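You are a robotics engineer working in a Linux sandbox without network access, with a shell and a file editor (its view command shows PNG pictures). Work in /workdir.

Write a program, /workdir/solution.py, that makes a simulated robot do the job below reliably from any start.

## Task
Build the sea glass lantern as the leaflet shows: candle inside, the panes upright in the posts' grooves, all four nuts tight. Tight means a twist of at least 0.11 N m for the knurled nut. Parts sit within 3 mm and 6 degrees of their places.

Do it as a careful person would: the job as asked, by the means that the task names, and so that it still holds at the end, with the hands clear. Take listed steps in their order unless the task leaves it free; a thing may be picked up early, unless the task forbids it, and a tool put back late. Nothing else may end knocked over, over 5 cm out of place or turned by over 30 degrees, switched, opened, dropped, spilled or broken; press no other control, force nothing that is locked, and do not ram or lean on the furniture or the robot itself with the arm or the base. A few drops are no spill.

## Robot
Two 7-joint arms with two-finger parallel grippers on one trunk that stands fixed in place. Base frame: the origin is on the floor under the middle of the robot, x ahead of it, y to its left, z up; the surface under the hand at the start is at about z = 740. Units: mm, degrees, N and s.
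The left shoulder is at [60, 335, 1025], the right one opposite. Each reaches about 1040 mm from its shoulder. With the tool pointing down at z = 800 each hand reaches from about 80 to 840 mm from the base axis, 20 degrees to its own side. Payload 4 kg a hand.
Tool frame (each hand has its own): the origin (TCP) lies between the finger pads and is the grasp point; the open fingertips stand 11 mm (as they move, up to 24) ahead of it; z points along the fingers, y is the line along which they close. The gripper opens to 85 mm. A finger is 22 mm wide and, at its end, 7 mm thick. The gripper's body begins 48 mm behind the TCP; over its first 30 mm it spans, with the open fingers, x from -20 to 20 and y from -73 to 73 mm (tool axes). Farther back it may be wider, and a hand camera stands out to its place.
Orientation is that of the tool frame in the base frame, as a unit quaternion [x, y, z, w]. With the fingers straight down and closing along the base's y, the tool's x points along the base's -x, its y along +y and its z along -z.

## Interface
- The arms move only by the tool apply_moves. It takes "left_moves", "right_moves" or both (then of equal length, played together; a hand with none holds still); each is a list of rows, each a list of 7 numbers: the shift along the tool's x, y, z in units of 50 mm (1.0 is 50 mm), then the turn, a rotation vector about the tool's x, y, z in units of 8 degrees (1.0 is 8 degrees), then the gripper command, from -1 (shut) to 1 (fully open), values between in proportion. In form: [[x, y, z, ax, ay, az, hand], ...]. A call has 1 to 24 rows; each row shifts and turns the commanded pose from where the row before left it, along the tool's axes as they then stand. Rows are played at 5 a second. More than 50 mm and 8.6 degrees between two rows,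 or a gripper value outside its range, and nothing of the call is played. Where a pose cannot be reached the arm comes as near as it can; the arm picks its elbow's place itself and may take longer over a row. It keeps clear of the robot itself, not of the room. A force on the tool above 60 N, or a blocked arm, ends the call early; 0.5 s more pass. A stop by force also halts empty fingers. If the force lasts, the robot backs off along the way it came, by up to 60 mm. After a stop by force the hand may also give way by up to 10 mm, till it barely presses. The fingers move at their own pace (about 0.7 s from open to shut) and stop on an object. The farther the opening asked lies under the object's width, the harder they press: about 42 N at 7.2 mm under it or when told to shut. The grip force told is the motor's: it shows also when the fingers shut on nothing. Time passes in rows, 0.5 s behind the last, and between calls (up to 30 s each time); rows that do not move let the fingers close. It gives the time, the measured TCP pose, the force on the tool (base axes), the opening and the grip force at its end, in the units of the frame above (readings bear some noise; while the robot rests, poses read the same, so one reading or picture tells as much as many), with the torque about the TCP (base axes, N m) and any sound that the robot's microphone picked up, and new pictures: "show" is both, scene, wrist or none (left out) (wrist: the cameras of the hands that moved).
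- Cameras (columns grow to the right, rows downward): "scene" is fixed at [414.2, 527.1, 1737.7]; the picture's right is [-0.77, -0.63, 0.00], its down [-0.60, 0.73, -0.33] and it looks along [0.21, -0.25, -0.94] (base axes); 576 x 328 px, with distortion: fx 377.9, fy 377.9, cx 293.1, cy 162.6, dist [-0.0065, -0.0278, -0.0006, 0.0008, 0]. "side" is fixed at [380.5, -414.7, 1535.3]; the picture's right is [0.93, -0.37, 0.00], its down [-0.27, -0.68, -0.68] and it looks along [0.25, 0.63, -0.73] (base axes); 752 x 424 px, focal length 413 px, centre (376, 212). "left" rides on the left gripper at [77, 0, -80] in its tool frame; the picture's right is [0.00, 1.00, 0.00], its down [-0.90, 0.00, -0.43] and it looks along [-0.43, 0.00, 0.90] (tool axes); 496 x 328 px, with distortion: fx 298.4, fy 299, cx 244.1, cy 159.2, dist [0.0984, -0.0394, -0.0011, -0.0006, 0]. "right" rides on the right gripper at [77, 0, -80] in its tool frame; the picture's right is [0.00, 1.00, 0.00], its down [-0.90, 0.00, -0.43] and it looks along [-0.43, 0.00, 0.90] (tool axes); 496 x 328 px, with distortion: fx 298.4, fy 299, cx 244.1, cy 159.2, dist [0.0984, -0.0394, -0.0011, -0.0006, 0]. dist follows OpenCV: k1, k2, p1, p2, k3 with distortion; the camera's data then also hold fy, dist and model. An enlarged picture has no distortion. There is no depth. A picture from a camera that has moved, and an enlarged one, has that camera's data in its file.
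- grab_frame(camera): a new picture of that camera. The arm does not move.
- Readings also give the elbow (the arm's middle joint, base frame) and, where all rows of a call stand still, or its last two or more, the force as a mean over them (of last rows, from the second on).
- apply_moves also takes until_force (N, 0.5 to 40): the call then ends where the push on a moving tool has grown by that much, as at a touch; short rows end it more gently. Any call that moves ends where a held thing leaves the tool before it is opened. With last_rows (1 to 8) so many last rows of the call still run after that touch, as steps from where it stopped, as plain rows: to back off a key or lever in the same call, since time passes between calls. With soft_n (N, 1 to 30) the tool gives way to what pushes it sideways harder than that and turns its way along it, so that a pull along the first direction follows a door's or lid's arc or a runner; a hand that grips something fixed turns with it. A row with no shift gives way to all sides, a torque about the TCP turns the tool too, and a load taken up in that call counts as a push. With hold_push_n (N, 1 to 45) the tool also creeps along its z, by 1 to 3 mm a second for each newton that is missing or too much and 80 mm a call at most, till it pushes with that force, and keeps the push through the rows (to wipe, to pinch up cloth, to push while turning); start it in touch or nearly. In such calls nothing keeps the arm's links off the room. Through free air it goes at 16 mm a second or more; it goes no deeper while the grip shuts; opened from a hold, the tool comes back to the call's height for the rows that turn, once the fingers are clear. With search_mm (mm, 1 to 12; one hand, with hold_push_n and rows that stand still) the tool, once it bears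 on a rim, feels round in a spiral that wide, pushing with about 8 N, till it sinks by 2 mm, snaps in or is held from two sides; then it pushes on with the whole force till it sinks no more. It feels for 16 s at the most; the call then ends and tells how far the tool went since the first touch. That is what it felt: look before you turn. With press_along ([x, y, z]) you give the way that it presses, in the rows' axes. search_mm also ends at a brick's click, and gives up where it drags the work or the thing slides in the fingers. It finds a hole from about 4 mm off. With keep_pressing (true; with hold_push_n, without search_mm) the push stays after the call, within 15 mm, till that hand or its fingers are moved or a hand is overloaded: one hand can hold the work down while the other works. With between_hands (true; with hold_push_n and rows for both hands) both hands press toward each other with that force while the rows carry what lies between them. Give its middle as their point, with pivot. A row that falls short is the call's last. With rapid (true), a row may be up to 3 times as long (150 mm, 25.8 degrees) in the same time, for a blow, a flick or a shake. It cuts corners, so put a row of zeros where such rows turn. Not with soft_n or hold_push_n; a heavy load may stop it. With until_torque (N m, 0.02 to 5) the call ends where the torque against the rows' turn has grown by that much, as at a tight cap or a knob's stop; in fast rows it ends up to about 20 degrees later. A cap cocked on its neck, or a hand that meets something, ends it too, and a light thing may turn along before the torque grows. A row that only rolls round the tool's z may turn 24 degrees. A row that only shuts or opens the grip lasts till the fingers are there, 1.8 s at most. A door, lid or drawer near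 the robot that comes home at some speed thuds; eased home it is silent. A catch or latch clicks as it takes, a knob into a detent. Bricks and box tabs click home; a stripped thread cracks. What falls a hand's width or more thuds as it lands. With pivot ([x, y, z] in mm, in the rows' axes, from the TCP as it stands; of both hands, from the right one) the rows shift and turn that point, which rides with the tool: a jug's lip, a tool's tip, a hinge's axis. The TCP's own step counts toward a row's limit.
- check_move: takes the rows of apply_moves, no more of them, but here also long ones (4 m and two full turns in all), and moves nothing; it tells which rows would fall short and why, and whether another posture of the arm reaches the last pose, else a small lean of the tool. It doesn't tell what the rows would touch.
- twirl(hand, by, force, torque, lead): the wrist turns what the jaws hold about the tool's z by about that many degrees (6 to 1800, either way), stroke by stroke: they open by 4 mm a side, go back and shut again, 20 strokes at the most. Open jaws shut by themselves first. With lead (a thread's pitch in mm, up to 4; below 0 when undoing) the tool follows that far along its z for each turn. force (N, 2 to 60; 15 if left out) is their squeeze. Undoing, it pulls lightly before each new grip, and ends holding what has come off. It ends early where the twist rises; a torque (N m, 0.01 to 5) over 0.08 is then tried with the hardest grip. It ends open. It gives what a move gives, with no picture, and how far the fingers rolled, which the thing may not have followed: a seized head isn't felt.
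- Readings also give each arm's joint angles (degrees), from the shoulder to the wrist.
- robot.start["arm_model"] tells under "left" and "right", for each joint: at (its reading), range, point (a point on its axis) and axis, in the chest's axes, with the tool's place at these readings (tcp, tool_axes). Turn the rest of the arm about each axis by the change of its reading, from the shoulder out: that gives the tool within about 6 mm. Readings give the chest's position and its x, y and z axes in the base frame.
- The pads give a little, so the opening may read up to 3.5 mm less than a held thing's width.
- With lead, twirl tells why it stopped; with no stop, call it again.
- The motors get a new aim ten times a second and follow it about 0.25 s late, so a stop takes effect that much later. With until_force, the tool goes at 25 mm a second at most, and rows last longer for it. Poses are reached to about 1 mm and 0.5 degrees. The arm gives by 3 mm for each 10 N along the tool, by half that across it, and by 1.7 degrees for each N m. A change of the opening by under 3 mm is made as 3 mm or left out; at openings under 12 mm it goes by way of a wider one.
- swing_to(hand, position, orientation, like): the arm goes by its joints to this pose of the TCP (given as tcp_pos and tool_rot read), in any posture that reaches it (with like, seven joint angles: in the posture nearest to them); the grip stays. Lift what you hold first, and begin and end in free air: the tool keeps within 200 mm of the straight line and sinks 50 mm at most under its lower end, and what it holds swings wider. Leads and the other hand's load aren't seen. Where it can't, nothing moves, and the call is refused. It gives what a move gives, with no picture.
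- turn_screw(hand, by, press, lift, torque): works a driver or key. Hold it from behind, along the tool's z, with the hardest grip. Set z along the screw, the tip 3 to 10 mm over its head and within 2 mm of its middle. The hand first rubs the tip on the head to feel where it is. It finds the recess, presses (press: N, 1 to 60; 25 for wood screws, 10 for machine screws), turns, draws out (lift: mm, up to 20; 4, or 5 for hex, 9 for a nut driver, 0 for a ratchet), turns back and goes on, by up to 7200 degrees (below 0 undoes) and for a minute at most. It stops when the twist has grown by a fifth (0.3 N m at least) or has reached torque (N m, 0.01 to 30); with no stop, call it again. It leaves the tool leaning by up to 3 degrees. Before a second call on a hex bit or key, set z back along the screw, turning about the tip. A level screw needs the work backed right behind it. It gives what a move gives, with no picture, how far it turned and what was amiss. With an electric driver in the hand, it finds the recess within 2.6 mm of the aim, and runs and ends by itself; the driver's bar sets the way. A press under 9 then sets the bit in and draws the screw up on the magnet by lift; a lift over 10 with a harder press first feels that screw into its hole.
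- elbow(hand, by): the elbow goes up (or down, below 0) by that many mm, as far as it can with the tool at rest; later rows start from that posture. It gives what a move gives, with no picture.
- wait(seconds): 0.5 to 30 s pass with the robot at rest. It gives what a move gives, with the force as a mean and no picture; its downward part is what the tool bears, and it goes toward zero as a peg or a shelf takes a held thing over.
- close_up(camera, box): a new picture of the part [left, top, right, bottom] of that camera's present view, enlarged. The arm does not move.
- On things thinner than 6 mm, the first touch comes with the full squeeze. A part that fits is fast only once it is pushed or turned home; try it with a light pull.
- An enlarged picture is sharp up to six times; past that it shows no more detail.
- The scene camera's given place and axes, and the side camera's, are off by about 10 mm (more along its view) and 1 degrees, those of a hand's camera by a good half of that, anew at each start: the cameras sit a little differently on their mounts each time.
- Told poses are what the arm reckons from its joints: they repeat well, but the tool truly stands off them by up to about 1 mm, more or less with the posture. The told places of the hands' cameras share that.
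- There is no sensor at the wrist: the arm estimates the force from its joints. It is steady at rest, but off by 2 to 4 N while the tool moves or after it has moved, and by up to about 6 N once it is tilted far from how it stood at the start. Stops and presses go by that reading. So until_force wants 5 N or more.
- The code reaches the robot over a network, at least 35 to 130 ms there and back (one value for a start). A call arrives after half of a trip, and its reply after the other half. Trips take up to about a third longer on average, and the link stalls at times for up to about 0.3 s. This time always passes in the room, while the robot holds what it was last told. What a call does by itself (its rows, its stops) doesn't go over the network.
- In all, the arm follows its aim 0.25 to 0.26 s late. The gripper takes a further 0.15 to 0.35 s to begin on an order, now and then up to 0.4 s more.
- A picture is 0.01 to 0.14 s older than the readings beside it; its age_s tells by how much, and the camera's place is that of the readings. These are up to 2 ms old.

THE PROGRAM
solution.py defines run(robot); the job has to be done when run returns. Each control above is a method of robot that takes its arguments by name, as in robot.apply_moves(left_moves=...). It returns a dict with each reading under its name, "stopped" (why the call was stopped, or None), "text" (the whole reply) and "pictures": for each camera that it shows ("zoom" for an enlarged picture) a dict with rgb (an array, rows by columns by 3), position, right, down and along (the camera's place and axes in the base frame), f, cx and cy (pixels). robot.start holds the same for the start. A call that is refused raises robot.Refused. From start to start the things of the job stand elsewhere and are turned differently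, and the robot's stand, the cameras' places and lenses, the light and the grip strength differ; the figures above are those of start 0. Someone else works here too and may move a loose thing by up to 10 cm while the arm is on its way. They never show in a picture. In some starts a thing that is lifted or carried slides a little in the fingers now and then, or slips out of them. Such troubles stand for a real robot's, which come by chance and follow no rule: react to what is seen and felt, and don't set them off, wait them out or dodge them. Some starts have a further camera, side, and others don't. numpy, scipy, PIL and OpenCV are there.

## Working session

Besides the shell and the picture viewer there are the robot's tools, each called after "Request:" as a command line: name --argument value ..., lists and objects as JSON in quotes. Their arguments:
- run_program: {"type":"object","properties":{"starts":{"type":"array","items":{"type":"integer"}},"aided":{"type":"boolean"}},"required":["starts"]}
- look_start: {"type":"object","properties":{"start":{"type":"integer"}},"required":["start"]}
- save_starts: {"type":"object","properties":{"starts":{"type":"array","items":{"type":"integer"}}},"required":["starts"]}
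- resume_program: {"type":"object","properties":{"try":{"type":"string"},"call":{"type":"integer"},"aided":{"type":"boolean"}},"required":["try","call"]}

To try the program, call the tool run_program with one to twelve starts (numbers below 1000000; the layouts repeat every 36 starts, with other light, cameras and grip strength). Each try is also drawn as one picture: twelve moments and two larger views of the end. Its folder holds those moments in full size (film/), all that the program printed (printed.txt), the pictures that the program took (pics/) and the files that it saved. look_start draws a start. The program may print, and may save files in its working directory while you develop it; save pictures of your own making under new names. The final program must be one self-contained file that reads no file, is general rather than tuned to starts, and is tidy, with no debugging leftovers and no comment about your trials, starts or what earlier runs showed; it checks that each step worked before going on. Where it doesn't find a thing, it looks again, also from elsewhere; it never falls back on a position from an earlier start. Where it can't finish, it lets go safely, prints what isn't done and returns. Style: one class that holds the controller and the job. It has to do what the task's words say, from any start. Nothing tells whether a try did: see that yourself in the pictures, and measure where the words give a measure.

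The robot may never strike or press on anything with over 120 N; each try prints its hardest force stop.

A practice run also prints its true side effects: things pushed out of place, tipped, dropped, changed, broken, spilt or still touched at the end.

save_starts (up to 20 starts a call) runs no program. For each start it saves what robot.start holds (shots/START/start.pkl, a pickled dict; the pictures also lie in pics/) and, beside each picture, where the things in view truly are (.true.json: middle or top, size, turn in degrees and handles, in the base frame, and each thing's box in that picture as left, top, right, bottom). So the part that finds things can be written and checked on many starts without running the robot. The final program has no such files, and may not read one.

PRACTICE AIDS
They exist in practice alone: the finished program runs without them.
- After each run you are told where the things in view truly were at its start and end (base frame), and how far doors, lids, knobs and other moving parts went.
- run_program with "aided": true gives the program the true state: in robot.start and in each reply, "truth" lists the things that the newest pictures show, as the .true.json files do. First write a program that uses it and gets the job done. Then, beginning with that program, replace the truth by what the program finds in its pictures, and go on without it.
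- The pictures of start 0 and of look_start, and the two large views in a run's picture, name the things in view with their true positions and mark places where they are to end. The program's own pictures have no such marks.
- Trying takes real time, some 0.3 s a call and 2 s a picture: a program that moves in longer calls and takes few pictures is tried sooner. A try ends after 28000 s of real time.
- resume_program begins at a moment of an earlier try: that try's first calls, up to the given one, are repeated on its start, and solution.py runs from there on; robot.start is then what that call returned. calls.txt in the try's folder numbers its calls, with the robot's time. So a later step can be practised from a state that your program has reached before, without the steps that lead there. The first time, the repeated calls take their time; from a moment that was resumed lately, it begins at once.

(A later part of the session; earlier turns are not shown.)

```bash
cd /workdir && sed -n 1,420p dev/p3_job.py
```

```text
from p2_parts import *


# ---------------------------------------------------------------- finding things in pictures

def glass_only(view):
    """A view with all but the blue and green things hidden."""
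    cool = (np.minimum(view.lab[..., 1], view.lab[..., 2]) < -22).astype(np.uint8)
    return Record(**{**vars(view), "grains": {}, "clear": view.clear * cv2.dilate(cool, np.ones((7, 7), np.uint8))})


def glass_colour(views, pose):
    """Whether the pane at a pose is blue or green; None if it is neither."""
    points = apply(pose, [(x, 0, 92) for x in range(-40, 41, 4)])
    pixels = [project(view, points)[0] for view in views]
    seen = np.vstack([sample(view.lab, where)[in_sight(view, where)] for view, where in zip(views, pixels)])
    _, red, yellow = np.median(seen, axis=0) if len(seen) else np.zeros(3)
    return None if min(red, yellow) > -15 else "blue" if yellow < red else "green"


def best_fit(views, shape, hits, freedom, reaches=(2.0, 1.2, 0.7, 0.5, 0.35), axes=None):
    """The best (score, pose) among the fits from some rough matches."""
    return max((fit(views, shape, pose, freedom, reaches, axes) for _, pose in hits),
               key=lambda hit: hit[0], default=(0.0, None))


def distinct(hits, count):
    """The best matches that stand apart."""
    kept = []
    for hit in sorted(hits, key=lambda hit: -hit[0]):
        if len(kept) < count and hit[0] > 0.1 and all(apart(hit[1], other[1]) > 15 for other in kept):
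            kept.append(hit)
    return kept


def middle_of(kind, pose):
    return apply(pose, kind.solids[0][:3])


def size_of(kind):
    return 2 * norm(kind.solids[0][3:6])


# ---------------------------------------------------------------- the controller and the job

class LanternBuilder:
    """Moves the robot, keeps track of the kit and builds the lantern. A step that fails raises RuntimeError."""

    def __init__(self, robot):
        self.robot = robot
        self.opening = WIDE_OPEN
        self.tool, self.width, self.readings = self.pose_in(robot.start, "left"), WIDE_OPEN, robot.start
        self.mount = self.board = self.held = None
        self.base = Record(kind=BASE, pose=None)
        self.loose, self.built, self.holders = [], [], []

    # ------------------------------------------------------------ moving

    @staticmethod
    def pose_in(reply, hand):
        pose = shift(*reply[hand + "_tcp_pos"])
        pose[:3, :3] = Rotation.from_quat(reply[hand + "_tool_rot"]).as_matrix()
        return pose

    def call(self, control, **arguments):
        reply = getattr(self.robot, control)(**arguments)
        self.tool, self.width, self.readings = self.pose_in(reply, "left"), reply["left_grip_width"], reply
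        if self.held and self.width < self.held.kind.width / 2:
            name, self.held = self.held.kind.name, None
            raise RuntimeError(f"the {name} has left the fingers")
        return reply

    def rows(self, here, poses, step):
        rows = []
        for pose in poses:
            start, way, spin = here, (pose - here)[:3, 3], turn_of(inv(here) @ pose)
            count = int(max(norm(way) / step, norm(spin) / 8)) + 1
            for share in np.arange(1, count + 1) / count:
                there = shift(*share * way) @ start @ turn(*share * spin)
                change, here = inv(here) @ there, there
                rows.append(np.r_[change[:3, 3] / 50, turn_of(change) / 8, 2 * self.opening / WIDE_OPEN - 1].tolist())
        return rows

    def follow(self, poses, step, **options):
        """Takes the tool through poses; tells whether it got to the end without being stopped."""
        rows = self.rows(self.tool, poses, step)
        return not any(self.call("apply_moves", left_moves=rows[first:first + 24], **options)["stopped"]
                       for first in range(0, len(rows), 24))

    def glide(self, *poses, step=40.0):
        """Takes the tool through poses in free air."""
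        if not self.follow(poses + poses[-1:], step):
            self.call("wait", seconds=1.0)
            raise RuntimeError("the arm was stopped on its way")
        if norm((self.tool - poses[-1])[:3, 3]) > 8 or norm(turn_of(inv(self.tool) @ poses[-1])) > 3:
            raise RuntimeError("the arm fell short of its aim")

    def press(self, height, step, force):
        """Lowers the tool gently to a height, or until it touches something."""
        self.follow([shift(z=height - self.tool[2, 3]) @ self.tool], step, until_force=force)

    def set_fingers(self, opening):
        self.opening = float(opening)
        self.follow([self.tool], 1.0)

    def aloft(self, tool):
        """A pose raised until the hand and its load clear everything on the table."""
        points = hand_points(WIDE_OPEN, 20)
        if self.held:
            points = np.vstack([points, apply(self.held.hold, corners_of(self.held.kind.solids[0]))])
        cruise = CRUISE if any(part.kind is ROOF for part in self.built) else CRUISE - 35
        return shift(z=max(cruise - apply(tool, points)[:, 2].min(), 0)) @ tool

    def travel(self, goal):
        """Goes up, across and down to a pose."""
        self.raise_elbow()
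        start, end, path = self.aloft(self.tool), self.aloft(goal), []
        for a, b in ((self.tool, start), (start, end), (end, goal)):
            turning = 4 * norm(turn_of(inv(a) @ blend(a, b, 0.25)))
            count = int(np.ceil(max(norm((b - a)[:3, 3]) / 36, turning / 7.2) - 0.01))
            leg = [blend(a, b, (i + 1) / count) for i in range(count)]
            path += [within_reach(self.aloft(pose) if a is start else pose) for pose in leg]
        if path:
            self.glide(*path)

    def get_ready(self):
        """Parks the right hand aside and puts the left arm in a posture with room to roll either way."""
        right = self.pose_in(self.robot.start, "right")
        self.call("apply_moves", right_moves=self.rows(right, [placed(right, (350, -420, 1050))], 40.0))
        self.unwind()

    def unwind(self):
        self.call("swing_to", hand="left", position=[470.0, 330.0, 1020.0], like=[0, 15, 0, 100, 0, 55, 0],
                  orientation=Rotation.from_matrix(downward(0, 10)[:3, :3]).as_quat().tolist())

    def raise_elbow(self):
        """Brings the elbow back on top if it has drifted aside."""
        sideways = unit(np.cross(wrist_of(self.tool), (0, 0, 1)))
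        if abs((self.readings["left_elbow"] - SHOULDER) @ sideways) > 110:
            self.call("elbow", hand="left", by=200)

    def roll_back(self):
        """Rolls the wrist to the middle of its range."""
        angle = -self.readings["left_joint angles"][6]
        count = int(abs(angle) / 20) + 1
        self.call("apply_moves", left_moves=[[0, 0, 0, 0, 0, angle / count / 8, 2 * self.opening / WIDE_OPEN - 1]] * count)

    # ------------------------------------------------------------ what stands where

    def ground(self, point):
        return BOARD_TOP if distance(BOARD.solids, apply(inv(self.board), (*point[:2], TABLE))) < 0 else TABLE

    def lantern(self):
        """The base with all that is on it, as one shape."""
        edges, solids = [BASE.edges], list(BASE.solids)
        for part in self.built:
            edges.append(moved_edges(part.seat, part.kind.edges[::1 if part.kind is ROOF else 3]))
            solids += [(*apply(part.seat, solid[:3]), *np.abs(part.seat[:3, :3]).round() @ solid[3:6], solid[6])
                       for solid in part.kind.solids]
        return make_shape(edges, solids, count=1, rests=spins(3, 180 if len(self.built) > 1 else 90))

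    def crowding(self, tool, part):
        """How tight it is for the hand at a pose, with all but one part in its way; infinite where it would touch."""
        points = apply(tool, hand_points(part.kind.opening, part.kind.width))
        if min(points[:, 2].min() - TABLE, distance(BOARD.solids, apply(inv(self.board), points)).min()) < 0.2:
            return np.inf
        gap = self.clearance(points, part)
        return np.inf if gap < 2.5 else max(12 - gap, 0) / 3

    def clearance(self, points, *spared):
        """How far points keep from the board's edge, the leaflet behind it and the parts, but for some."""
        things = [(part.pose, part.kind.solids) for part in self.loose + [self.base] if all(part is not other for other in spared)]
        things += [(self.base.pose @ part.seat, part.kind.solids) for part in self.built]
        things += [(pose, [block(36, 11.5, 0, 22)]) for pose in self.holders]
        things += [(shift(z=-9.5) @ self.board, BOARD.solids),
                   (self.board @ shift(185, 0, -12) @ turn(y=12), [block(40, 370, 0, 350, (40, 0))])]
        middle = points.mean(0)
        span = norm(points - middle, axis=1).max() + 100
        return min(distance(solids, apply(inv(pose), points)).min() for pose, solids in things
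                   if distance(solids, apply(inv(pose), middle)) < span or solids is BOARD.solids)

    def plan(self, part, goals, entry):
        """The easiest way to take a part and to lower it, from `entry` above, to one of some poses; or None."""
        kind, best, least = part.kind, None, np.inf
        picks = []
        for (bother, hold), angle in product(kind.grips, kind.leans):
            lean = turn(x=angle)
            tool, up = part.pose @ lean @ hold, 36 * (part.pose @ lean if kind is PANE else np.eye(4))[:3, 2]
            picks.append((bother + abs(angle) / 2 + max(strain(tool), strain(shift(*up) @ tool)), lean, hold, up))
        for taking, lean, hold, up in sorted(picks, key=lambda pick: pick[0]):
            if taking < least:
                taking += self.crowding(part.pose @ lean @ hold, part)
            for goal in goals if taking < least else []:
                cost = taking + max(strain(goal @ hold), strain(shift(z=entry + 8) @ goal @ hold))
                if cost < least:
                    cost += self.crowding(goal @ hold, part)
                if cost < least:
                    best, least = Record(cost=cost, grip=hold, lean=lean, up=up, goal=goal), cost - 0.1
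        return best

    # ------------------------------------------------------------ looking

    def hiding(self, load):
        """The corners of what covers part of the hand camera's picture."""
        corners = [corners_of(np.add(solid, (0, 0, 0, 1, 0.5, 1, 0))) for solid in finger_blocks(self.width)[:8]]
        if load and self.held:
            corners += [apply(self.held.hold, corners_of(np.add(solid, (0, 0, 0, 2, 2, 2, 0))))
                        for solid in self.held.kind.solids]
        return [apply(self.tool, points) for points in corners]

    def picture(self, pixel=FRAME / 2, height=FRAME[1]):
        half = FRAME / 2 * np.clip(height / FRAME[1], 1 / 6, 1)
        middle = np.clip(pixel, half, FRAME - half)
        box = np.round(np.r_[middle - half, middle + half]).astype(int).tolist()
        return self.robot.close_up(camera="left", box=box)["pictures"]["zoom"]

    def look(self, point=None, size=None, load=True):
        """The hand camera's whole view, or its enlarged view of so many mm round a point."""
        camera = self.tool @ self.mount
        if point is None:
            return make_view(self.picture(), camera, self.hiding(load))
        pixel, depth = project(Record(camera=camera, **vars(self.lens)), point)
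        return make_view(self.picture(pixel, self.lens.f * size / max(depth, 1)), camera, self.hiding(load))

    def calibrate(self):
        """Finds how the camera truly sits on the hand, from how the open fingers show in it."""
        told = self.robot.start["pictures"]["left"]
        camera = shift(*told["position"])
        camera[:3, :3] = Rotation.from_matrix(np.c_[told["right"], told["down"], told["along"]]).as_matrix()
        rough = inv(self.pose_in(self.robot.start, "left")) @ camera
        self.lens = Record(f=told["f"], centre=np.array([told["cx"], told["cy"]]))
        for aside in (0, -120, 120):
            self.glide(placed(downward(0, 25), (470, 330 + aside, 1020)))
            view = make_view(self.picture(), rough)
            hits = match(view, FINGERS, [shift(*rough[:3, 2] * depth) for depth in range(-24, 25, 2)], 30, normal=rough[:3, 2])
            _, pose = best_fit([view], FINGERS, hits[:3], (9, 9, 9, 0.3, 0.3, 0.3))
            pixels, depths = project(view, apply(pose, [(4, -46, -9), (4, 46, -9)]))
            views = [make_view(self.picture(pixel, 42 * view.f / depth), rough) for pixel, depth in zip(pixels, depths)]
            score, pose = fit(views, FINGERS, pose, (9, 9, 9, 3, 3, 3), (1.0, 0.6, 0.4, 0.3, 0.2, 0.2, 0.15))
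            if score > 0.6 and norm(turn_of(pose)) < 3:
                self.mount = inv(pose) @ rough
                return
        raise RuntimeError("the hand camera doesn't show the fingers")

    def spot(self, views, kind):
        """The likeliest places of a kind of part in views from straight above, as (score, pose)."""
        found = []
        for view in views:
            under = shift(*on_plane(view, view.centre, np.array([0, 0, BOARD_TOP])))
            hits = match(glass_only(view) if kind is PANE else view, kind, [under @ rest for rest in kind.rests], count=kind.count + 2)
            for _, pose in distinct(hits, kind.count + 3):
                if self.ground(pose[:3, 3]) == TABLE:
                    pose = placed(pose, on_plane(view, project(view, pose[:3, 3])[0], pose[:3, 3] - (0, 0, BOARD_TOP - TABLE)))
                hits = match(view, kind, [pose @ turn(z=angle) for angle in (-3, 0, 3)], 12)
                score, pose = best_fit([view], kind, hits[:1], (5, 5, 0, 0, 0, 5), (3, 2, 1))
                if score:
                    found.append((score * in_sight(view, seen_edges(view, kind, pose)[1]).mean() ** 0.5, pose))
        return distinct(found, 3 * kind.count + 2)

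    def survey(self):
        """Looks the whole table over and notes where the board, the lantern and the loose parts are."""
        self.set_fingers(WIDE_OPEN)
        views = []
        for x, y in ((470, 500), (690, 500), (690, 220), (660, -70), (450, -70), (470, 220)):
            tool = downward(0, 25.5)
            self.travel(placed(tool, (x, y, TABLE + 400) - (tool @ self.mount)[:3, 3]))
            views.append(self.look())
        if self.board is None:
            hits = [match(view, BOARD, [shift(*view.camera[:2, 3], BOARD_TOP) @ turn(z=angle) for angle in range(-6, 7)])[0]
                    for view in views]
            score, board = best_fit(views, BOARD, hits, (9, 9, 0, 0, 0, 3), (6, 3, 2, 1))
            if score < 0.4:
                raise RuntimeError("the board isn't to be seen")
            self.board = board
        hits = self.spot(views, self.lantern())
        if not hits or hits[0][0] < 0.3:
            raise RuntimeError("the base isn't to be seen")
        self.note_base(hits[0][1])
        self.loose = []
        for kind in (ROOF, PANE, POST, CANDLE, NUT):
            missing = kind.count - sum(part.kind is kind for part in self.built)
            for score, pose in self.spot(views, kind) if missing else []:
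                part = Record(kind=kind, pose=pose, colour=glass_colour(views, pose) if kind is PANE else None)
                if missing and score > 0.3 and (kind is not PANE or part.colour) and self.stands_free(part):
                    if score > (0.7 if kind is NUT else 0.5) or self.examine(part):
                        self.loose.append(part)
                        missing -= 1
        self.holders = self.holders or [part.pose for part in self.loose if part.kind is PANE]

    def stands_free(self, part):
        middle = middle_of(part.kind, part.pose)
        return all(distance(other.kind.solids, apply(inv(other.pose), (*middle[:2], other.pose[2, 3] + 5))) > 8
                   for other in self.loose + [self.base])

    def note_base(self, pose):
        """Notes the base's pose, by the quarter turn that keeps its label on the side where it was."""
        if self.base.pose is not None:
            pose = pose @ turn(z=90 * round(turn_of(inv(pose) @ self.base.pose)[2] / 90))
        self.base.pose = pose

    def viewpoints(self, part, span, slant):
        """Poses from which the camera sees a part from about so far off and so slanted: the best from each of three sides."""
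        point, found = middle_of(part.kind, part.pose), []
        for yaw in heading(point - SHOULDER) + np.array([0, 70, -70]):
            options = []
            for pitch in (0, 12, 25, 38, 50):
                camera = downward(yaw, pitch) @ self.mount
                tool = within_reach(self.aloft(placed(downward(yaw, pitch), point - apply(camera, (0, 0, span)))))
                camera = tool @ self.mount
                sight = point - camera[:3, 3]
                hidden = self.clearance(point - np.linspace(0.08, 0.8, 40)[:, None] * sight, part) < 10
                off_middle, off_plumb = np.degrees(np.arccos(np.clip([unit(sight) @ camera[:3, 2], -unit(sight)[2]], -1, 1)))
                options.append((strain(tool) + 9 * hidden + (off_middle / 10) ** 2 + ((off_plumb - slant) / (5 if part.kind is NUT else 10)) ** 2, tool))
            found.append(min(options, key=lambda option: option[0]))
        return [tool for cost, tool in sorted(found, key=lambda option: option[0]) if cost < np.inf]

    def examine(self, part):
        """Goes to look at a loose part closely, from a second side if need be; tells whether it is there."""
        for tool in self.viewpoints(part, 300 if part.kind is ROOF else 250, 25 if part.kind is NUT else 12)[:2]:
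            self.travel(tool)
            if self.sight(part, afresh=True):
                return True
        return False

    def guesses(self, part):
        """The ways in which a part may rest where it was last seen."""
        kind, middle = part.kind, middle_of(part.kind, part.pose)
        if kind is not NUT:
            return [placed(rest, part.pose[:3, 3]) for rest in kind.rests]
        ways = [tilt @ spin for tilt in (np.eye(4), turn(x=180)) for spin in spins(6, 30)]
        ways += [side @ turn(y=tilt) @ spin for side in spins(20) for tilt in (35, 90, 145) for spin in spins(15, 30)]
        poses = [placed(way, middle - middle_of(kind, way)) for way in ways]
        return [shift(z=self.ground(middle) - apply(pose, kind.edges[:, :3])[:, 2].min()) @ pose for pose in poses]

    def sight(self, part, afresh=False):
        """Measures a loose part from where the hand is; tells whether it was seen."""
        kind = part.kind
        view = self.look(middle_of(kind, part.pose), size_of(kind) + (45 if afresh else 20))
        hits = match(view, kind, self.guesses(part) if afresh else [part.pose], 20, cell=0.4 if kind is NUT else 0.8)
        fits = []
        for _, pose in hits[:8 if kind is NUT else 3]:
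            loose = 3 if kind is PANE or abs(pose[2, 2]) < 0.98 else 0
            fits.append(fit([view], kind, pose, (5, 5, 0.3 * (kind in (PANE, ROOF)), loose, loose * (kind is NUT), 5),
                            axes=pose if kind is PANE else None))
        score, pose = max(fits, key=lambda hit: (hit[0] - 0.4) * len(seen_edges(view, kind, hit[1])[0]), default=(0.0, None))
        if score > 0.45:
            part.pose = pose
        return score > 0.45

    def sight_lantern(self, seat=np.eye(4)):
        """Measures the lantern from where the hand is, most closely at the rods by a seat; tells whether it was seen."""
        shape, view = self.lantern(), self.look()
        for angles, reach in (([0], 4), (range(-42, 43, 3), 130)):
            hits = match(view, shape, [self.base.pose @ turn(z=angle) for angle in angles], reach, cell=1.2)
            hits = [match(view, shape, [pose], 10)[0] for _, pose in hits[:4]]
            score, pose = best_fit([view], shape, hits, (5, 5, 0.1, 0, 0, 3))
            if score > 0.4:
                break
        else:
            return False
        tips = apply(pose, np.c_[RODS, np.full(4, ROD_TOP - 3)][np.argsort(norm(RODS - seat[:2, 3], axis=1))])
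        views = [self.look(tip, 36) for tip in tips[in_sight(view, project(view, tips)[0])][:2]]
        if views:
            spare = len(views) - 1
            score, closer = fit(views, ROD_TIPS, pose, (1, 1, 0.5 * spare, 0, 0, 0.5 * spare), (0.9, 0.6, 0.4, 0.3))
            pose = closer if score > 0.4 else pose
        self.base.pose = pose
        return True

    def examine_lantern(self):
        for tool in self.viewpoints(self.base, 340, 0):
            self.travel(tool)
            if self.sight_lantern():
                return
        raise RuntimeError("the lantern isn't where it was")

    def read_label(self):
        """Turns the base's frame so that its red label lies on the -y side."""
        self.examine_lantern()
        strips = np.array([[(x, -y, 15) for x in range(-24, 25, 4)] for y in np.arange(72, 80, 0.25)])
        for closer in (False, True):
            redness = []
            for spin in spins(90):
                side = self.base.pose @ spin
                if closer:
                    self.travel(within_reach(shift(*apply(side, (0, -90, 0))[:2] - (self.tool @ self.mount)[:2, 3]) @ self.tool))
                view = self.look(apply(side, (0, -76, 12)), 80)
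                redness.append(np.median(sample(view.lab, project(view, apply(side, strips))[0])[..., 1], axis=1).max())
            if np.diff(np.sort(redness))[-1] > 10:
                self.base.pose = self.base.pose @ spins(90)[int(np.argmax(redness))]
                return
        raise RuntimeError("the base's label isn't to be seen")

    def gauge(self):
        """Measures how the held part sits in the fingers."""
        part, pads = self.held, self.tool @ shift(z=fingertip(self.width) - 11)
        kind, pose = part.kind, self.tool @ part.hold
        pixels = project(Record(camera=self.tool @ self.mount, **vars(self.lens)), apply(pose, corners_of(kind.solids[0])))[0]
        low, high = np.clip([pixels.min(0) - 20, pixels.max(0) + 20], 0, FRAME)
        view = make_view(self.picture((low + high) / 2, ((high - low) / FRAME).max() * FRAME[1]),
                         self.tool @ self.mount, self.hiding(False))
        freedom = (3, 0.3, 3, 0.3, 3, 0 if kind is CANDLE else 0.5)
        score, found = fit([view], kind, pose, freedom, axes=pads)
        slid = [pads @ shift(z=out) @ turn(y=angle) @ inv(pads) @ pose for out in (-3, 0, 3, 7) for angle in range(-15, 16, 3)]
        other = best_fit([view], kind, match(view, kind, slid, 10, cell=0.5, normal=pads[:3, 2])[:3], freedom, axes=pads)
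        if other[0] > score + 0.03:
            score, found = other
        if score < 0.3:
            raise RuntimeError(f"the {kind.name} doesn't show in the fingers")
        part.hold = inv(self.tool) @ found

    def lookout(self, tool, seat):
        """A pose near another, and turned alike, from which the rods by a seat show past the held part."""
        view, options = self.look(), []
        view.clear = cv2.erode(view.clear, np.ones((25, 25), np.uint8))
        tips = apply(self.base.pose, np.c_[RODS, np.full(4, ROD_TOP)])
        deck = apply(self.base.pose, skin(BASE.solids[:1], 40))
        worth = np.where(norm(RODS - seat[:2, 3], axis=1) < 60, 3.0, 1.0)
        level = turn(z=heading(tool[:3, 0]))
        for way in product((-160, -120, -90, -60, -30, 0, 30), (-150, -110, -70, -35, 0, 35, 70, 110, 150), (0, 40, 80)):
```

```bash
cd /workdir && sed -n 421,900p dev/p3_job.py; cat dev/hooks.py dev/x_notight.py dev/build.py
```

```text
            option = within_reach(shift(*apply(level, way)) @ self.aloft(tool))
            view.camera = option @ self.mount
            shown = np.sort(worth * in_sight(view, project(view, tips)[0]))[-2:].sum()
            shown += 2 * in_sight(view, project(view, deck)[0]).mean()
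            options.append((shown - norm((option - tool)[:3, 3]) / 120 - min(strain(option), 99) / 5, option))
        return max(options, key=lambda option: option[0])[1]

    # ------------------------------------------------------------ handling parts

    def grasp(self, part, plan):
        """Closes the fingers on a part, after a last look at it from just above."""
        kind = part.kind
        self.opening = kind.opening
        aim = part.pose @ plan.lean @ plan.grip
        self.travel(within_reach(shift(z=60) @ aim))
        if not self.sight(part):
            raise RuntimeError(f"the {kind.name} isn't where it was")
        tool = part.pose @ plan.lean @ plan.grip
        if apart(tool, aim) > 8:
            raise RuntimeError(f"the {kind.name} has been moved")
        self.glide(shift(*plan.up) @ tool)
        self.follow([tool], 5.0, until_force=8)
        if self.tool[2, 3] - tool[2, 3] > 4:
            raise RuntimeError(f"something is in the fingers' way at the {kind.name}")
        self.set_fingers(0)
        if abs(self.width - kind.width) > 3:
            raise RuntimeError(f"the fingers missed the {kind.name}")

    def take(self, part, plan):
        self.grasp(part, plan)
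        pose = part.pose @ plan.lean
        part.hold = inv(self.tool) @ pose
        part.hold = shift(y=-apply(part.hold, plan.grip[:3, 3])[1]) @ part.hold
        self.loose = [other for other in self.loose if other is not part]
        self.held = part
        self.glide(shift(*plan.up) @ self.tool, step=8.0)

    def let_go(self):
        """Opens the fingers and draws them up off the part."""
        opening = self.held.kind.opening if self.held else min(self.width + 14, WIDE_OPEN)
        self.held = None
        self.set_fingers(opening)
        self.glide(within_reach(shift(z=35) @ self.tool), step=15.0)

    def insert(self, seat):
        """Lowers the held part to its seat on the lantern, feeling round for the way in if it lands on something."""
        part, entry = self.held, self.held.kind.entry
        for attempt, offset in enumerate(np.vstack([np.zeros((2, 2)), circle(1.0, 6), circle(2.2, 6, phase=30)])):
            if attempt in (0, 1, 8):
                self.travel(self.lookout(shift(z=entry) @ self.base.pose @ seat @ inv(part.hold), seat))
                self.gauge()
                if not self.sight_lantern(seat):
                    raise RuntimeError("the lantern isn't where it was")
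            goal = shift(*offset) @ self.base.pose @ seat @ inv(part.hold)
            if attempt in (0, 1, 8):
                self.travel(shift(z=entry + 12) @ goal)
            self.glide(shift(z=entry + 4) @ goal)
            home = goal[2, 3]
            self.press(home + max(entry - 12, -3), 1.5, 6)
            if 2 < self.tool[2, 3] - home < entry - 6:
                self.press(home + 6, 5.0, 12)
                self.press(home - 4, 1.5, 8)
            if self.tool[2, 3] - home < (5 if part.kind in (PANE, ROOF) else 2):
                return
            self.glide(shift(z=home + entry + 12 - self.tool[2, 3]) @ self.tool, step=10.0)
        raise RuntimeError(f"the {part.kind.name} doesn't go into its place")

    def set_down(self, pose):
        """Puts the held part down on the table or the board."""
        part = self.held
        self.travel(shift(z=20) @ pose @ inv(part.hold))
        self.gauge()
        self.glide(shift(z=5) @ pose @ inv(part.hold))
        self.press(self.tool[2, 3] - 6, 1.0, 6)
        self.let_go()
        part.pose = pose
        self.loose.append(part)

    def free_spots(self, part):
        """Level places within easy reach, the roomiest and nearest first."""
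        found = []
        for x, y in product(range(400, 700, 40), range(-100, 620, 40)):
            rim_gap = abs(distance([block(170, 370, -999, 999)], apply(inv(self.board), (x, y, TABLE))))
            if rim_gap > part.kind.solids[0][3] + 20 and 430 < norm((x, y) - SHOULDER[:2]) < 640:
                room = min(self.clearance(np.array([(x, y, BOARD_TOP + 150.0)]), part),
                           *[norm(other.pose[:2, 3] - (x, y)) - norm(other.kind.solids[0][3:5]) for other in self.loose + [self.base] if other is not part])
                found.append((min(room, 110) - norm(part.pose[:2, 3] - (x, y)) / 20, shift(x, y, self.ground((x, y)))))
        return [pose for _, pose in sorted(found, key=lambda spot: -spot[0])]

    def shift_over(self, part):
        """Sets a part down nearer, and more upright if it can, as a step toward a grip that will do for mounting it."""
        ways = [part.kind.alike]
        if part.kind is NUT:
            ways.append([side @ shift(z=11.15) @ turn(y=90) @ shift(z=-7.5) @ spin for side in NUT.alike for spin in NUT.alike])
            ways.append([shift(z=12) @ turn(y=180) @ spin for spin in NUT.alike])
        for rests, spot in product(ways, self.free_spots(part)[:9:2] if part.kind is not PANE else []):
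            plan = self.plan(part, [spot @ rest for rest in rests], 10)
            if plan:
                self.take(part, plan)
                self.set_down(plan.goal)
                return
        raise RuntimeError(f"there is no way to grip the {part.kind.name}")

    # ------------------------------------------------------------ the job

    def draw_base_near(self):
        """Slides the base toward the robot by its ring, if the arm can't work all round it where it stands."""
        for _ in range(3):
            if norm(self.base.pose[:2, 3] - SHOULDER[:2]) < EASY_REACH + 15:
                return
            slide, in_the_way = self.slide_for_base()
            if norm(slide[:3, 3]) < 5:
                return
            for nut in in_the_way:
                self.examine(nut)
                self.shift_over(nut)
            plan = self.plan(self.base, [slide @ self.base.pose], 0)
            if not plan:
                raise RuntimeError("the base is out of reach")
            self.grasp(self.base, plan)
            self.follow([slide @ self.tool], 5.0, until_force=20)
            self.base.pose = slide @ self.base.pose
            self.let_go()
            self.examine_lantern()

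    def slide_for_base(self):
        """The shortest slide that brings the base within easy reach, and the nuts that lie in its way."""
        base, nuts, options = self.base, [part for part in self.loose if part.kind is NUT], []
        outline = apply(base.pose, rim(oblong(77, 77), 15, 1, 6)[:, :3])
        margin = min(self.clearance(outline, base, *nuts) - 1, 8)
        for length, way in product(range(0, 130, 8), circle(1, 36)):
            path = np.linspace(0.2, 1, 5)[:, None] * (*length * way, 0)
            excess = norm((base.pose[:3, 3] + path[-1] - SHOULDER)[:2]) - EASY_REACH
            if length == 0 or way @ (SHOULDER[:2] - base.pose[:2, 3]) > 0:
                gap = self.clearance((outline + path[:, None]).reshape(-1, 3), base, *nuts)
                near = [nut for nut in nuts if distance(BASE.solids, apply(inv(base.pose), nut.pose[:3, 3] - path)).min() < 30]
                if gap > margin:
                    options.append((6 * max(excess, 0) + length + 50 * len(near) - min(gap, 20), shift(*path[-1]), near))
        return min(options, key=lambda option: option[0])[1:]

    def mount_part(self, kind, seats, colour=None):
        """Takes the farthest loose part of a kind to one of some seats on the lantern that is still free."""
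        seats = [seat for seat in seats if all(part.kind is not kind or apart(part.seat, seat) > 1 for part in self.built)]
        choice = [part for part in self.loose if part.kind is kind and part.colour == colour]
        if not choice:
            raise RuntimeError(f"no loose {kind.name} is to be seen")
        part = max(choice, key=lambda part: norm(part.pose[:2, 3] - SHOULDER[:2]))
        for _ in range(5):
            if not self.examine(part):
                raise RuntimeError(f"the {kind.name} isn't where it was")
            plan = self.plan(part, [self.base.pose @ seat @ spin for seat in seats for spin in kind.alike], kind.entry)
            if plan:
                break
            self.shift_over(part)
        else:
            raise RuntimeError(f"the {kind.name} doesn't come to lie so that it can be mounted")
        part.seat = inv(self.base.pose) @ plan.goal
        self.take(part, plan)
        self.insert(part.seat)
        self.let_go()
        self.built.append(part)

    def sight_nut(self, rod):
        """Measures the nut on a rod from two sides; gives its pose."""
        top, views = apply(self.base.pose, (*rod, ROD_TOP)), []
        self.opening = 50.0
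        for yaw in (40, -40):
            self.travel(within_reach(placed(downward(heading(top - SHOULDER) + yaw), top + (0, 0, 82))))
            views.append(self.look(top, 50))
        guesses = [placed(spin, top - (0, 0, depth)) for depth in (12, 8, 4) for spin in spins(6, 30)]
        score, pose = best_fit(views, NUT, match(views[0], NUT, guesses, 12, cell=0.4)[:6], (3, 3, 5, 2, 2, 5), (3, 2, 1.2, 0.7, 0.5, 0.35))
        if score < 0.45:
            raise RuntimeError("the nut doesn't show on its rod")
        return pose

    def tighten(self, rod):
        """Runs the nut on a rod down to the roof and tightens it."""
        tight = False
        for _ in range(4):
            nut = self.sight_nut(rod)
            if tight and nut[2, 3] - self.base.pose[2, 3] < 129.5:
                return
            upright = placed(turn(z=heading(nut[:3, 0])), middle_of(NUT, nut) - (0, 0, 7.5))
            tool = min((upright @ grip(NUT.width, (0, 0, 7.5), spin, 0, inset=4) for spin in NUT.alike),
                       key=lambda tool: abs(wrap(heading(tool[:3, 0]) - heading(wrist_of(tool)))))
            self.opening = 34.0
            self.glide(shift(z=18) @ tool)
            self.glide(tool, step=10.0)
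            for _ in range(4):
                tight = "rose to the torque" in self.call("twirl", hand="left", by=1800, lead=THREAD_PITCH, torque=TWIST)["text"]
                if tight:
                    break
            self.glide(shift(z=50) @ self.tool, step=15.0)
            self.roll_back()
        raise RuntimeError("the nut doesn't get tight")

    def recover(self):
        """After a failed step: puts down what is held, lifts the hand clear and looks the table over again."""
        if self.held:
            self.set_down(self.held.pose)
        elif self.opening == 0:
            self.let_go()
        self.travel(self.aloft(self.tool))
        self.survey()

    def attempt(self, step, *arguments):
        for tries_left in reversed(range(4)):
            try:
                return step(*arguments)
            except RuntimeError as trouble:
                if not tries_left:
                    raise
                print(f"Trying again: {trouble}.")
                self.recover()

    def build(self):
        self.get_ready()
        self.calibrate()
        self.survey()
        self.attempt(self.read_label)
        self.attempt(self.draw_base_near)
        self.assemble()

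    def assemble(self):
        for kind, seats, colour in LEAFLET[len(self.built):]:
            self.attempt(self.mount_part, kind, seats, colour)
            if kind is NUT:
                self.attempt(self.tighten, self.built[-1].seat[:2, 3])
                self.built[-1].seat[2, 3] = 128
        self.travel(placed(downward(0, 10), (470, 330, 1020)))


def run(robot):
    try:
        LanternBuilder(robot).build()
    except (RuntimeError, robot.Refused) as trouble:
        print(f"Not done: {trouble}.")


# ======== DEV HOOKS
import pickle as _pk, time as _tm, traceback as _tb
np.set_printoptions(precision=2, suppress=True, linewidth=200)
_S = Record(n=0, log=None, clock=0, t0=_tm.time(), truth=[], fits=[], depth=0)
def _log(*a):
    if _S.log is None: _S.log = open('log.txt', 'w')
    print('%6.1f' % _S.clock + ' ' * _S.depth, *a, file=_S.log, flush=True)
def _ps(P): return 'None' if P is None else '%s y%.1f t%.1f' % (P[:3, 3], heading(P[:3, 0]), tilt_of(P))
_mv, _fit = make_view, fit
def make_view(picture, camera, hiding=()):
    v = _mv(picture, camera, hiding); _S.n += 1; v.n = _S.n
    _pk.dump(dict(n=_S.pic, f=picture['f'], cx=picture['cx'], cy=picture['cy'], camera=camera, hiding=list(hiding), tool=_S.me.tool, width=_S.me.width), open('v%03d.pk' % _S.n, 'wb'))
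    return v
def fit(views, shape, pose, *a, **k):
    s, P = _fit(views, shape, pose, *a, **k); _S.fits.append(([v.n for v in views], shape, s, P, pose)); return s, P
class _Robot:
    def __init__(s, r): s.r = r; s.start = r.start; s.Refused = r.Refused; _S.pic = 0; _S.calls = 0
    def __getattr__(s, name):
        def f(**k):
            r = getattr(s.r, name)(**k); _S.clock = r.get('clock', _S.clock); _S.calls += 1
            if name == 'close_up':
                _S.pic += 1; _S.truth = r.get('truth') or []
            if 'left_tcp_pos' in r:
                txt = ' | '.join(l.replace('the force on the tool changed by as much as was asked', 'TOUCH') for l in r['text'].split('\n') if not l.startswith(('left_', 'right_', 'clock', 'chest', 'left joints', 'right joints')))
                _log('.%d' % _S.calls, name[:5], len(k.get('left_moves', [])), {a: b for a, b in k.items() if a in ('until_force', 'until_torque', 'torque')} or '', np.array(r['left_tcp_pos']), 'F', r['left_contact_force'], 'T', r['left_ft_torque'], 'w', r['left_grip_width'], r['left_grasp_force'], np.round(r['left_joint angles']).astype(int).tolist(), txt)
            return r
        return f
def _wrap(name):
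    fn = getattr(LanternBuilder, name)
    def g(self, *a, **k):
        _S.me = self; n0 = len(_S.fits); part = a[0] if a and hasattr(a[0], 'kind') else self.held
        before = part.hold.copy() if name == 'gauge' else self.base.pose if name == 'sight_lantern' else None
        if name in ('mount_part', 'tighten'):
            _pk.dump({k: v for k, v in vars(self).items() if k != 'robot'}, open('state%d.pk' % _S.calls, 'wb'))
        if name not in _QUIET: _log('>', name, part.kind.name if part else getattr(a[0], 'name', '') if a else '', 'rt%.0f' % (_tm.time() - _S.t0))
        _S.depth += 1; r = None
        try:
            r = fn(self, *a, **k); return r
        except RuntimeError as e:
            _log('!!', name, e); raise
        finally:
            _S.depth -= 1
            best = {}
            for vs, shape, s, P, P0 in _S.fits[n0:]:
                key = (tuple(vs), id(shape))
                if key not in best or s > best[key][2]: best[key] = (vs, shape, s, P, P0)
            del _S.fits[n0:]
            if name != 'survey':
                for vs, shape, s, P, P0 in best.values():
                    nm = getattr(shape, 'name', '?'); T = [t for t in _S.truth if (nm if nm != '?' else 'base') in t['name']]
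                    T = min(T, key=lambda t: norm(np.array(t['centre'][:2]) - P[:2, 3])) if T else None
                    _log('=', name, nm, 'v', vs, '%.2f' % s, _ps(P), *(('TRUE', T['centre'][:2], T['foot_top_z'][0], T.get('yaw'), T.get('tilt')) if T else ()))
                    _pk.dump((vs, shape.edges.astype(np.float32), shape.solids, s, P, P0, name, nm), open('fits.pk', 'ab'))
            if name == 'survey':
                _log('= base', _ps(self.base.pose))
                for p in self.loose: _log('= loose', p.kind.name, p.colour, _ps(p.pose))
            if name == 'plan': _log('= plan', r and ('%.1f' % r.cost, 'pick', _ps(part.pose @ r.lean @ r.grip), 'place', _ps(r.goal @ r.grip), 'lean', turn_of(r.lean)[0].round()))
            if name == 'gauge':
                c = apply(inv(before), (0, 0, 13)); _log('= slid', part.kind.name, apply(part.hold, c) - (0, 0, 13), turn_of(part.hold @ inv(before)), 'foot', (part.hold - before)[:3, 3])
            if name == 'sight_lantern': _log('= moved', (self.base.pose - before)[:3, 3], '%.2f' % turn_of(self.base.pose @ inv(before))[2], r)
    setattr(LanternBuilder, name, g)
_QUIET = ('sight', 'gauge', 'plan', 'sight_lantern', 'sight_nut')
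for _n in 'calibrate survey examine sight sight_lantern read_label gauge plan take insert set_down shift_over draw_base_near mount_part sight_nut tighten recover is_seated'.split():
    if hasattr(LanternBuilder, _n): _wrap(_n)
_run = run
def run(robot):
    try: _run(_Robot(robot))
    except Exception: print(_tb.format_exc()[-1500:])
    print('clock', _S.clock, 'real %.0f' % (_tm.time() - _S.t0), 'pics', _S.n)

def _nt(self, rod):
    nut = self.sight_nut(rod); print('nut at %.1f' % (nut[2, 3] - self.base.pose[2, 3]), end='; ')
LanternBuilder.tighten = _nt
_lan = LanternBuilder.lantern
def _lan2(self):
    for p in self.built:
        if p.kind is NUT: p.seat[2, 3] = 133
    return _lan(self)
LanternBuilder.lantern = _lan2
import sys
parts=[open(f'/workdir/dev/{n}.py').read() for n in ('p1_core','p2_parts','p3_job')]
src=parts[0]+''.join(p.split('\n',1)[1] for p in parts[1:])
for extra in sys.argv[1:]: src+=open(f'/workdir/dev/{extra}.py').read()
open('/workdir/solution.py','w').write(src); compile(src,'solution.py','exec'); print(len(src.split('\n')),'lines')
```

```bash
cd /workdir && python3 dev/build.py hooks x_notight && tail -30 tmp/top.txt | cut -c1-120; pkill top
```

```text
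1254 lines
tail: cannot open 'tmp/top.txt' for reading: No such file or directory
```

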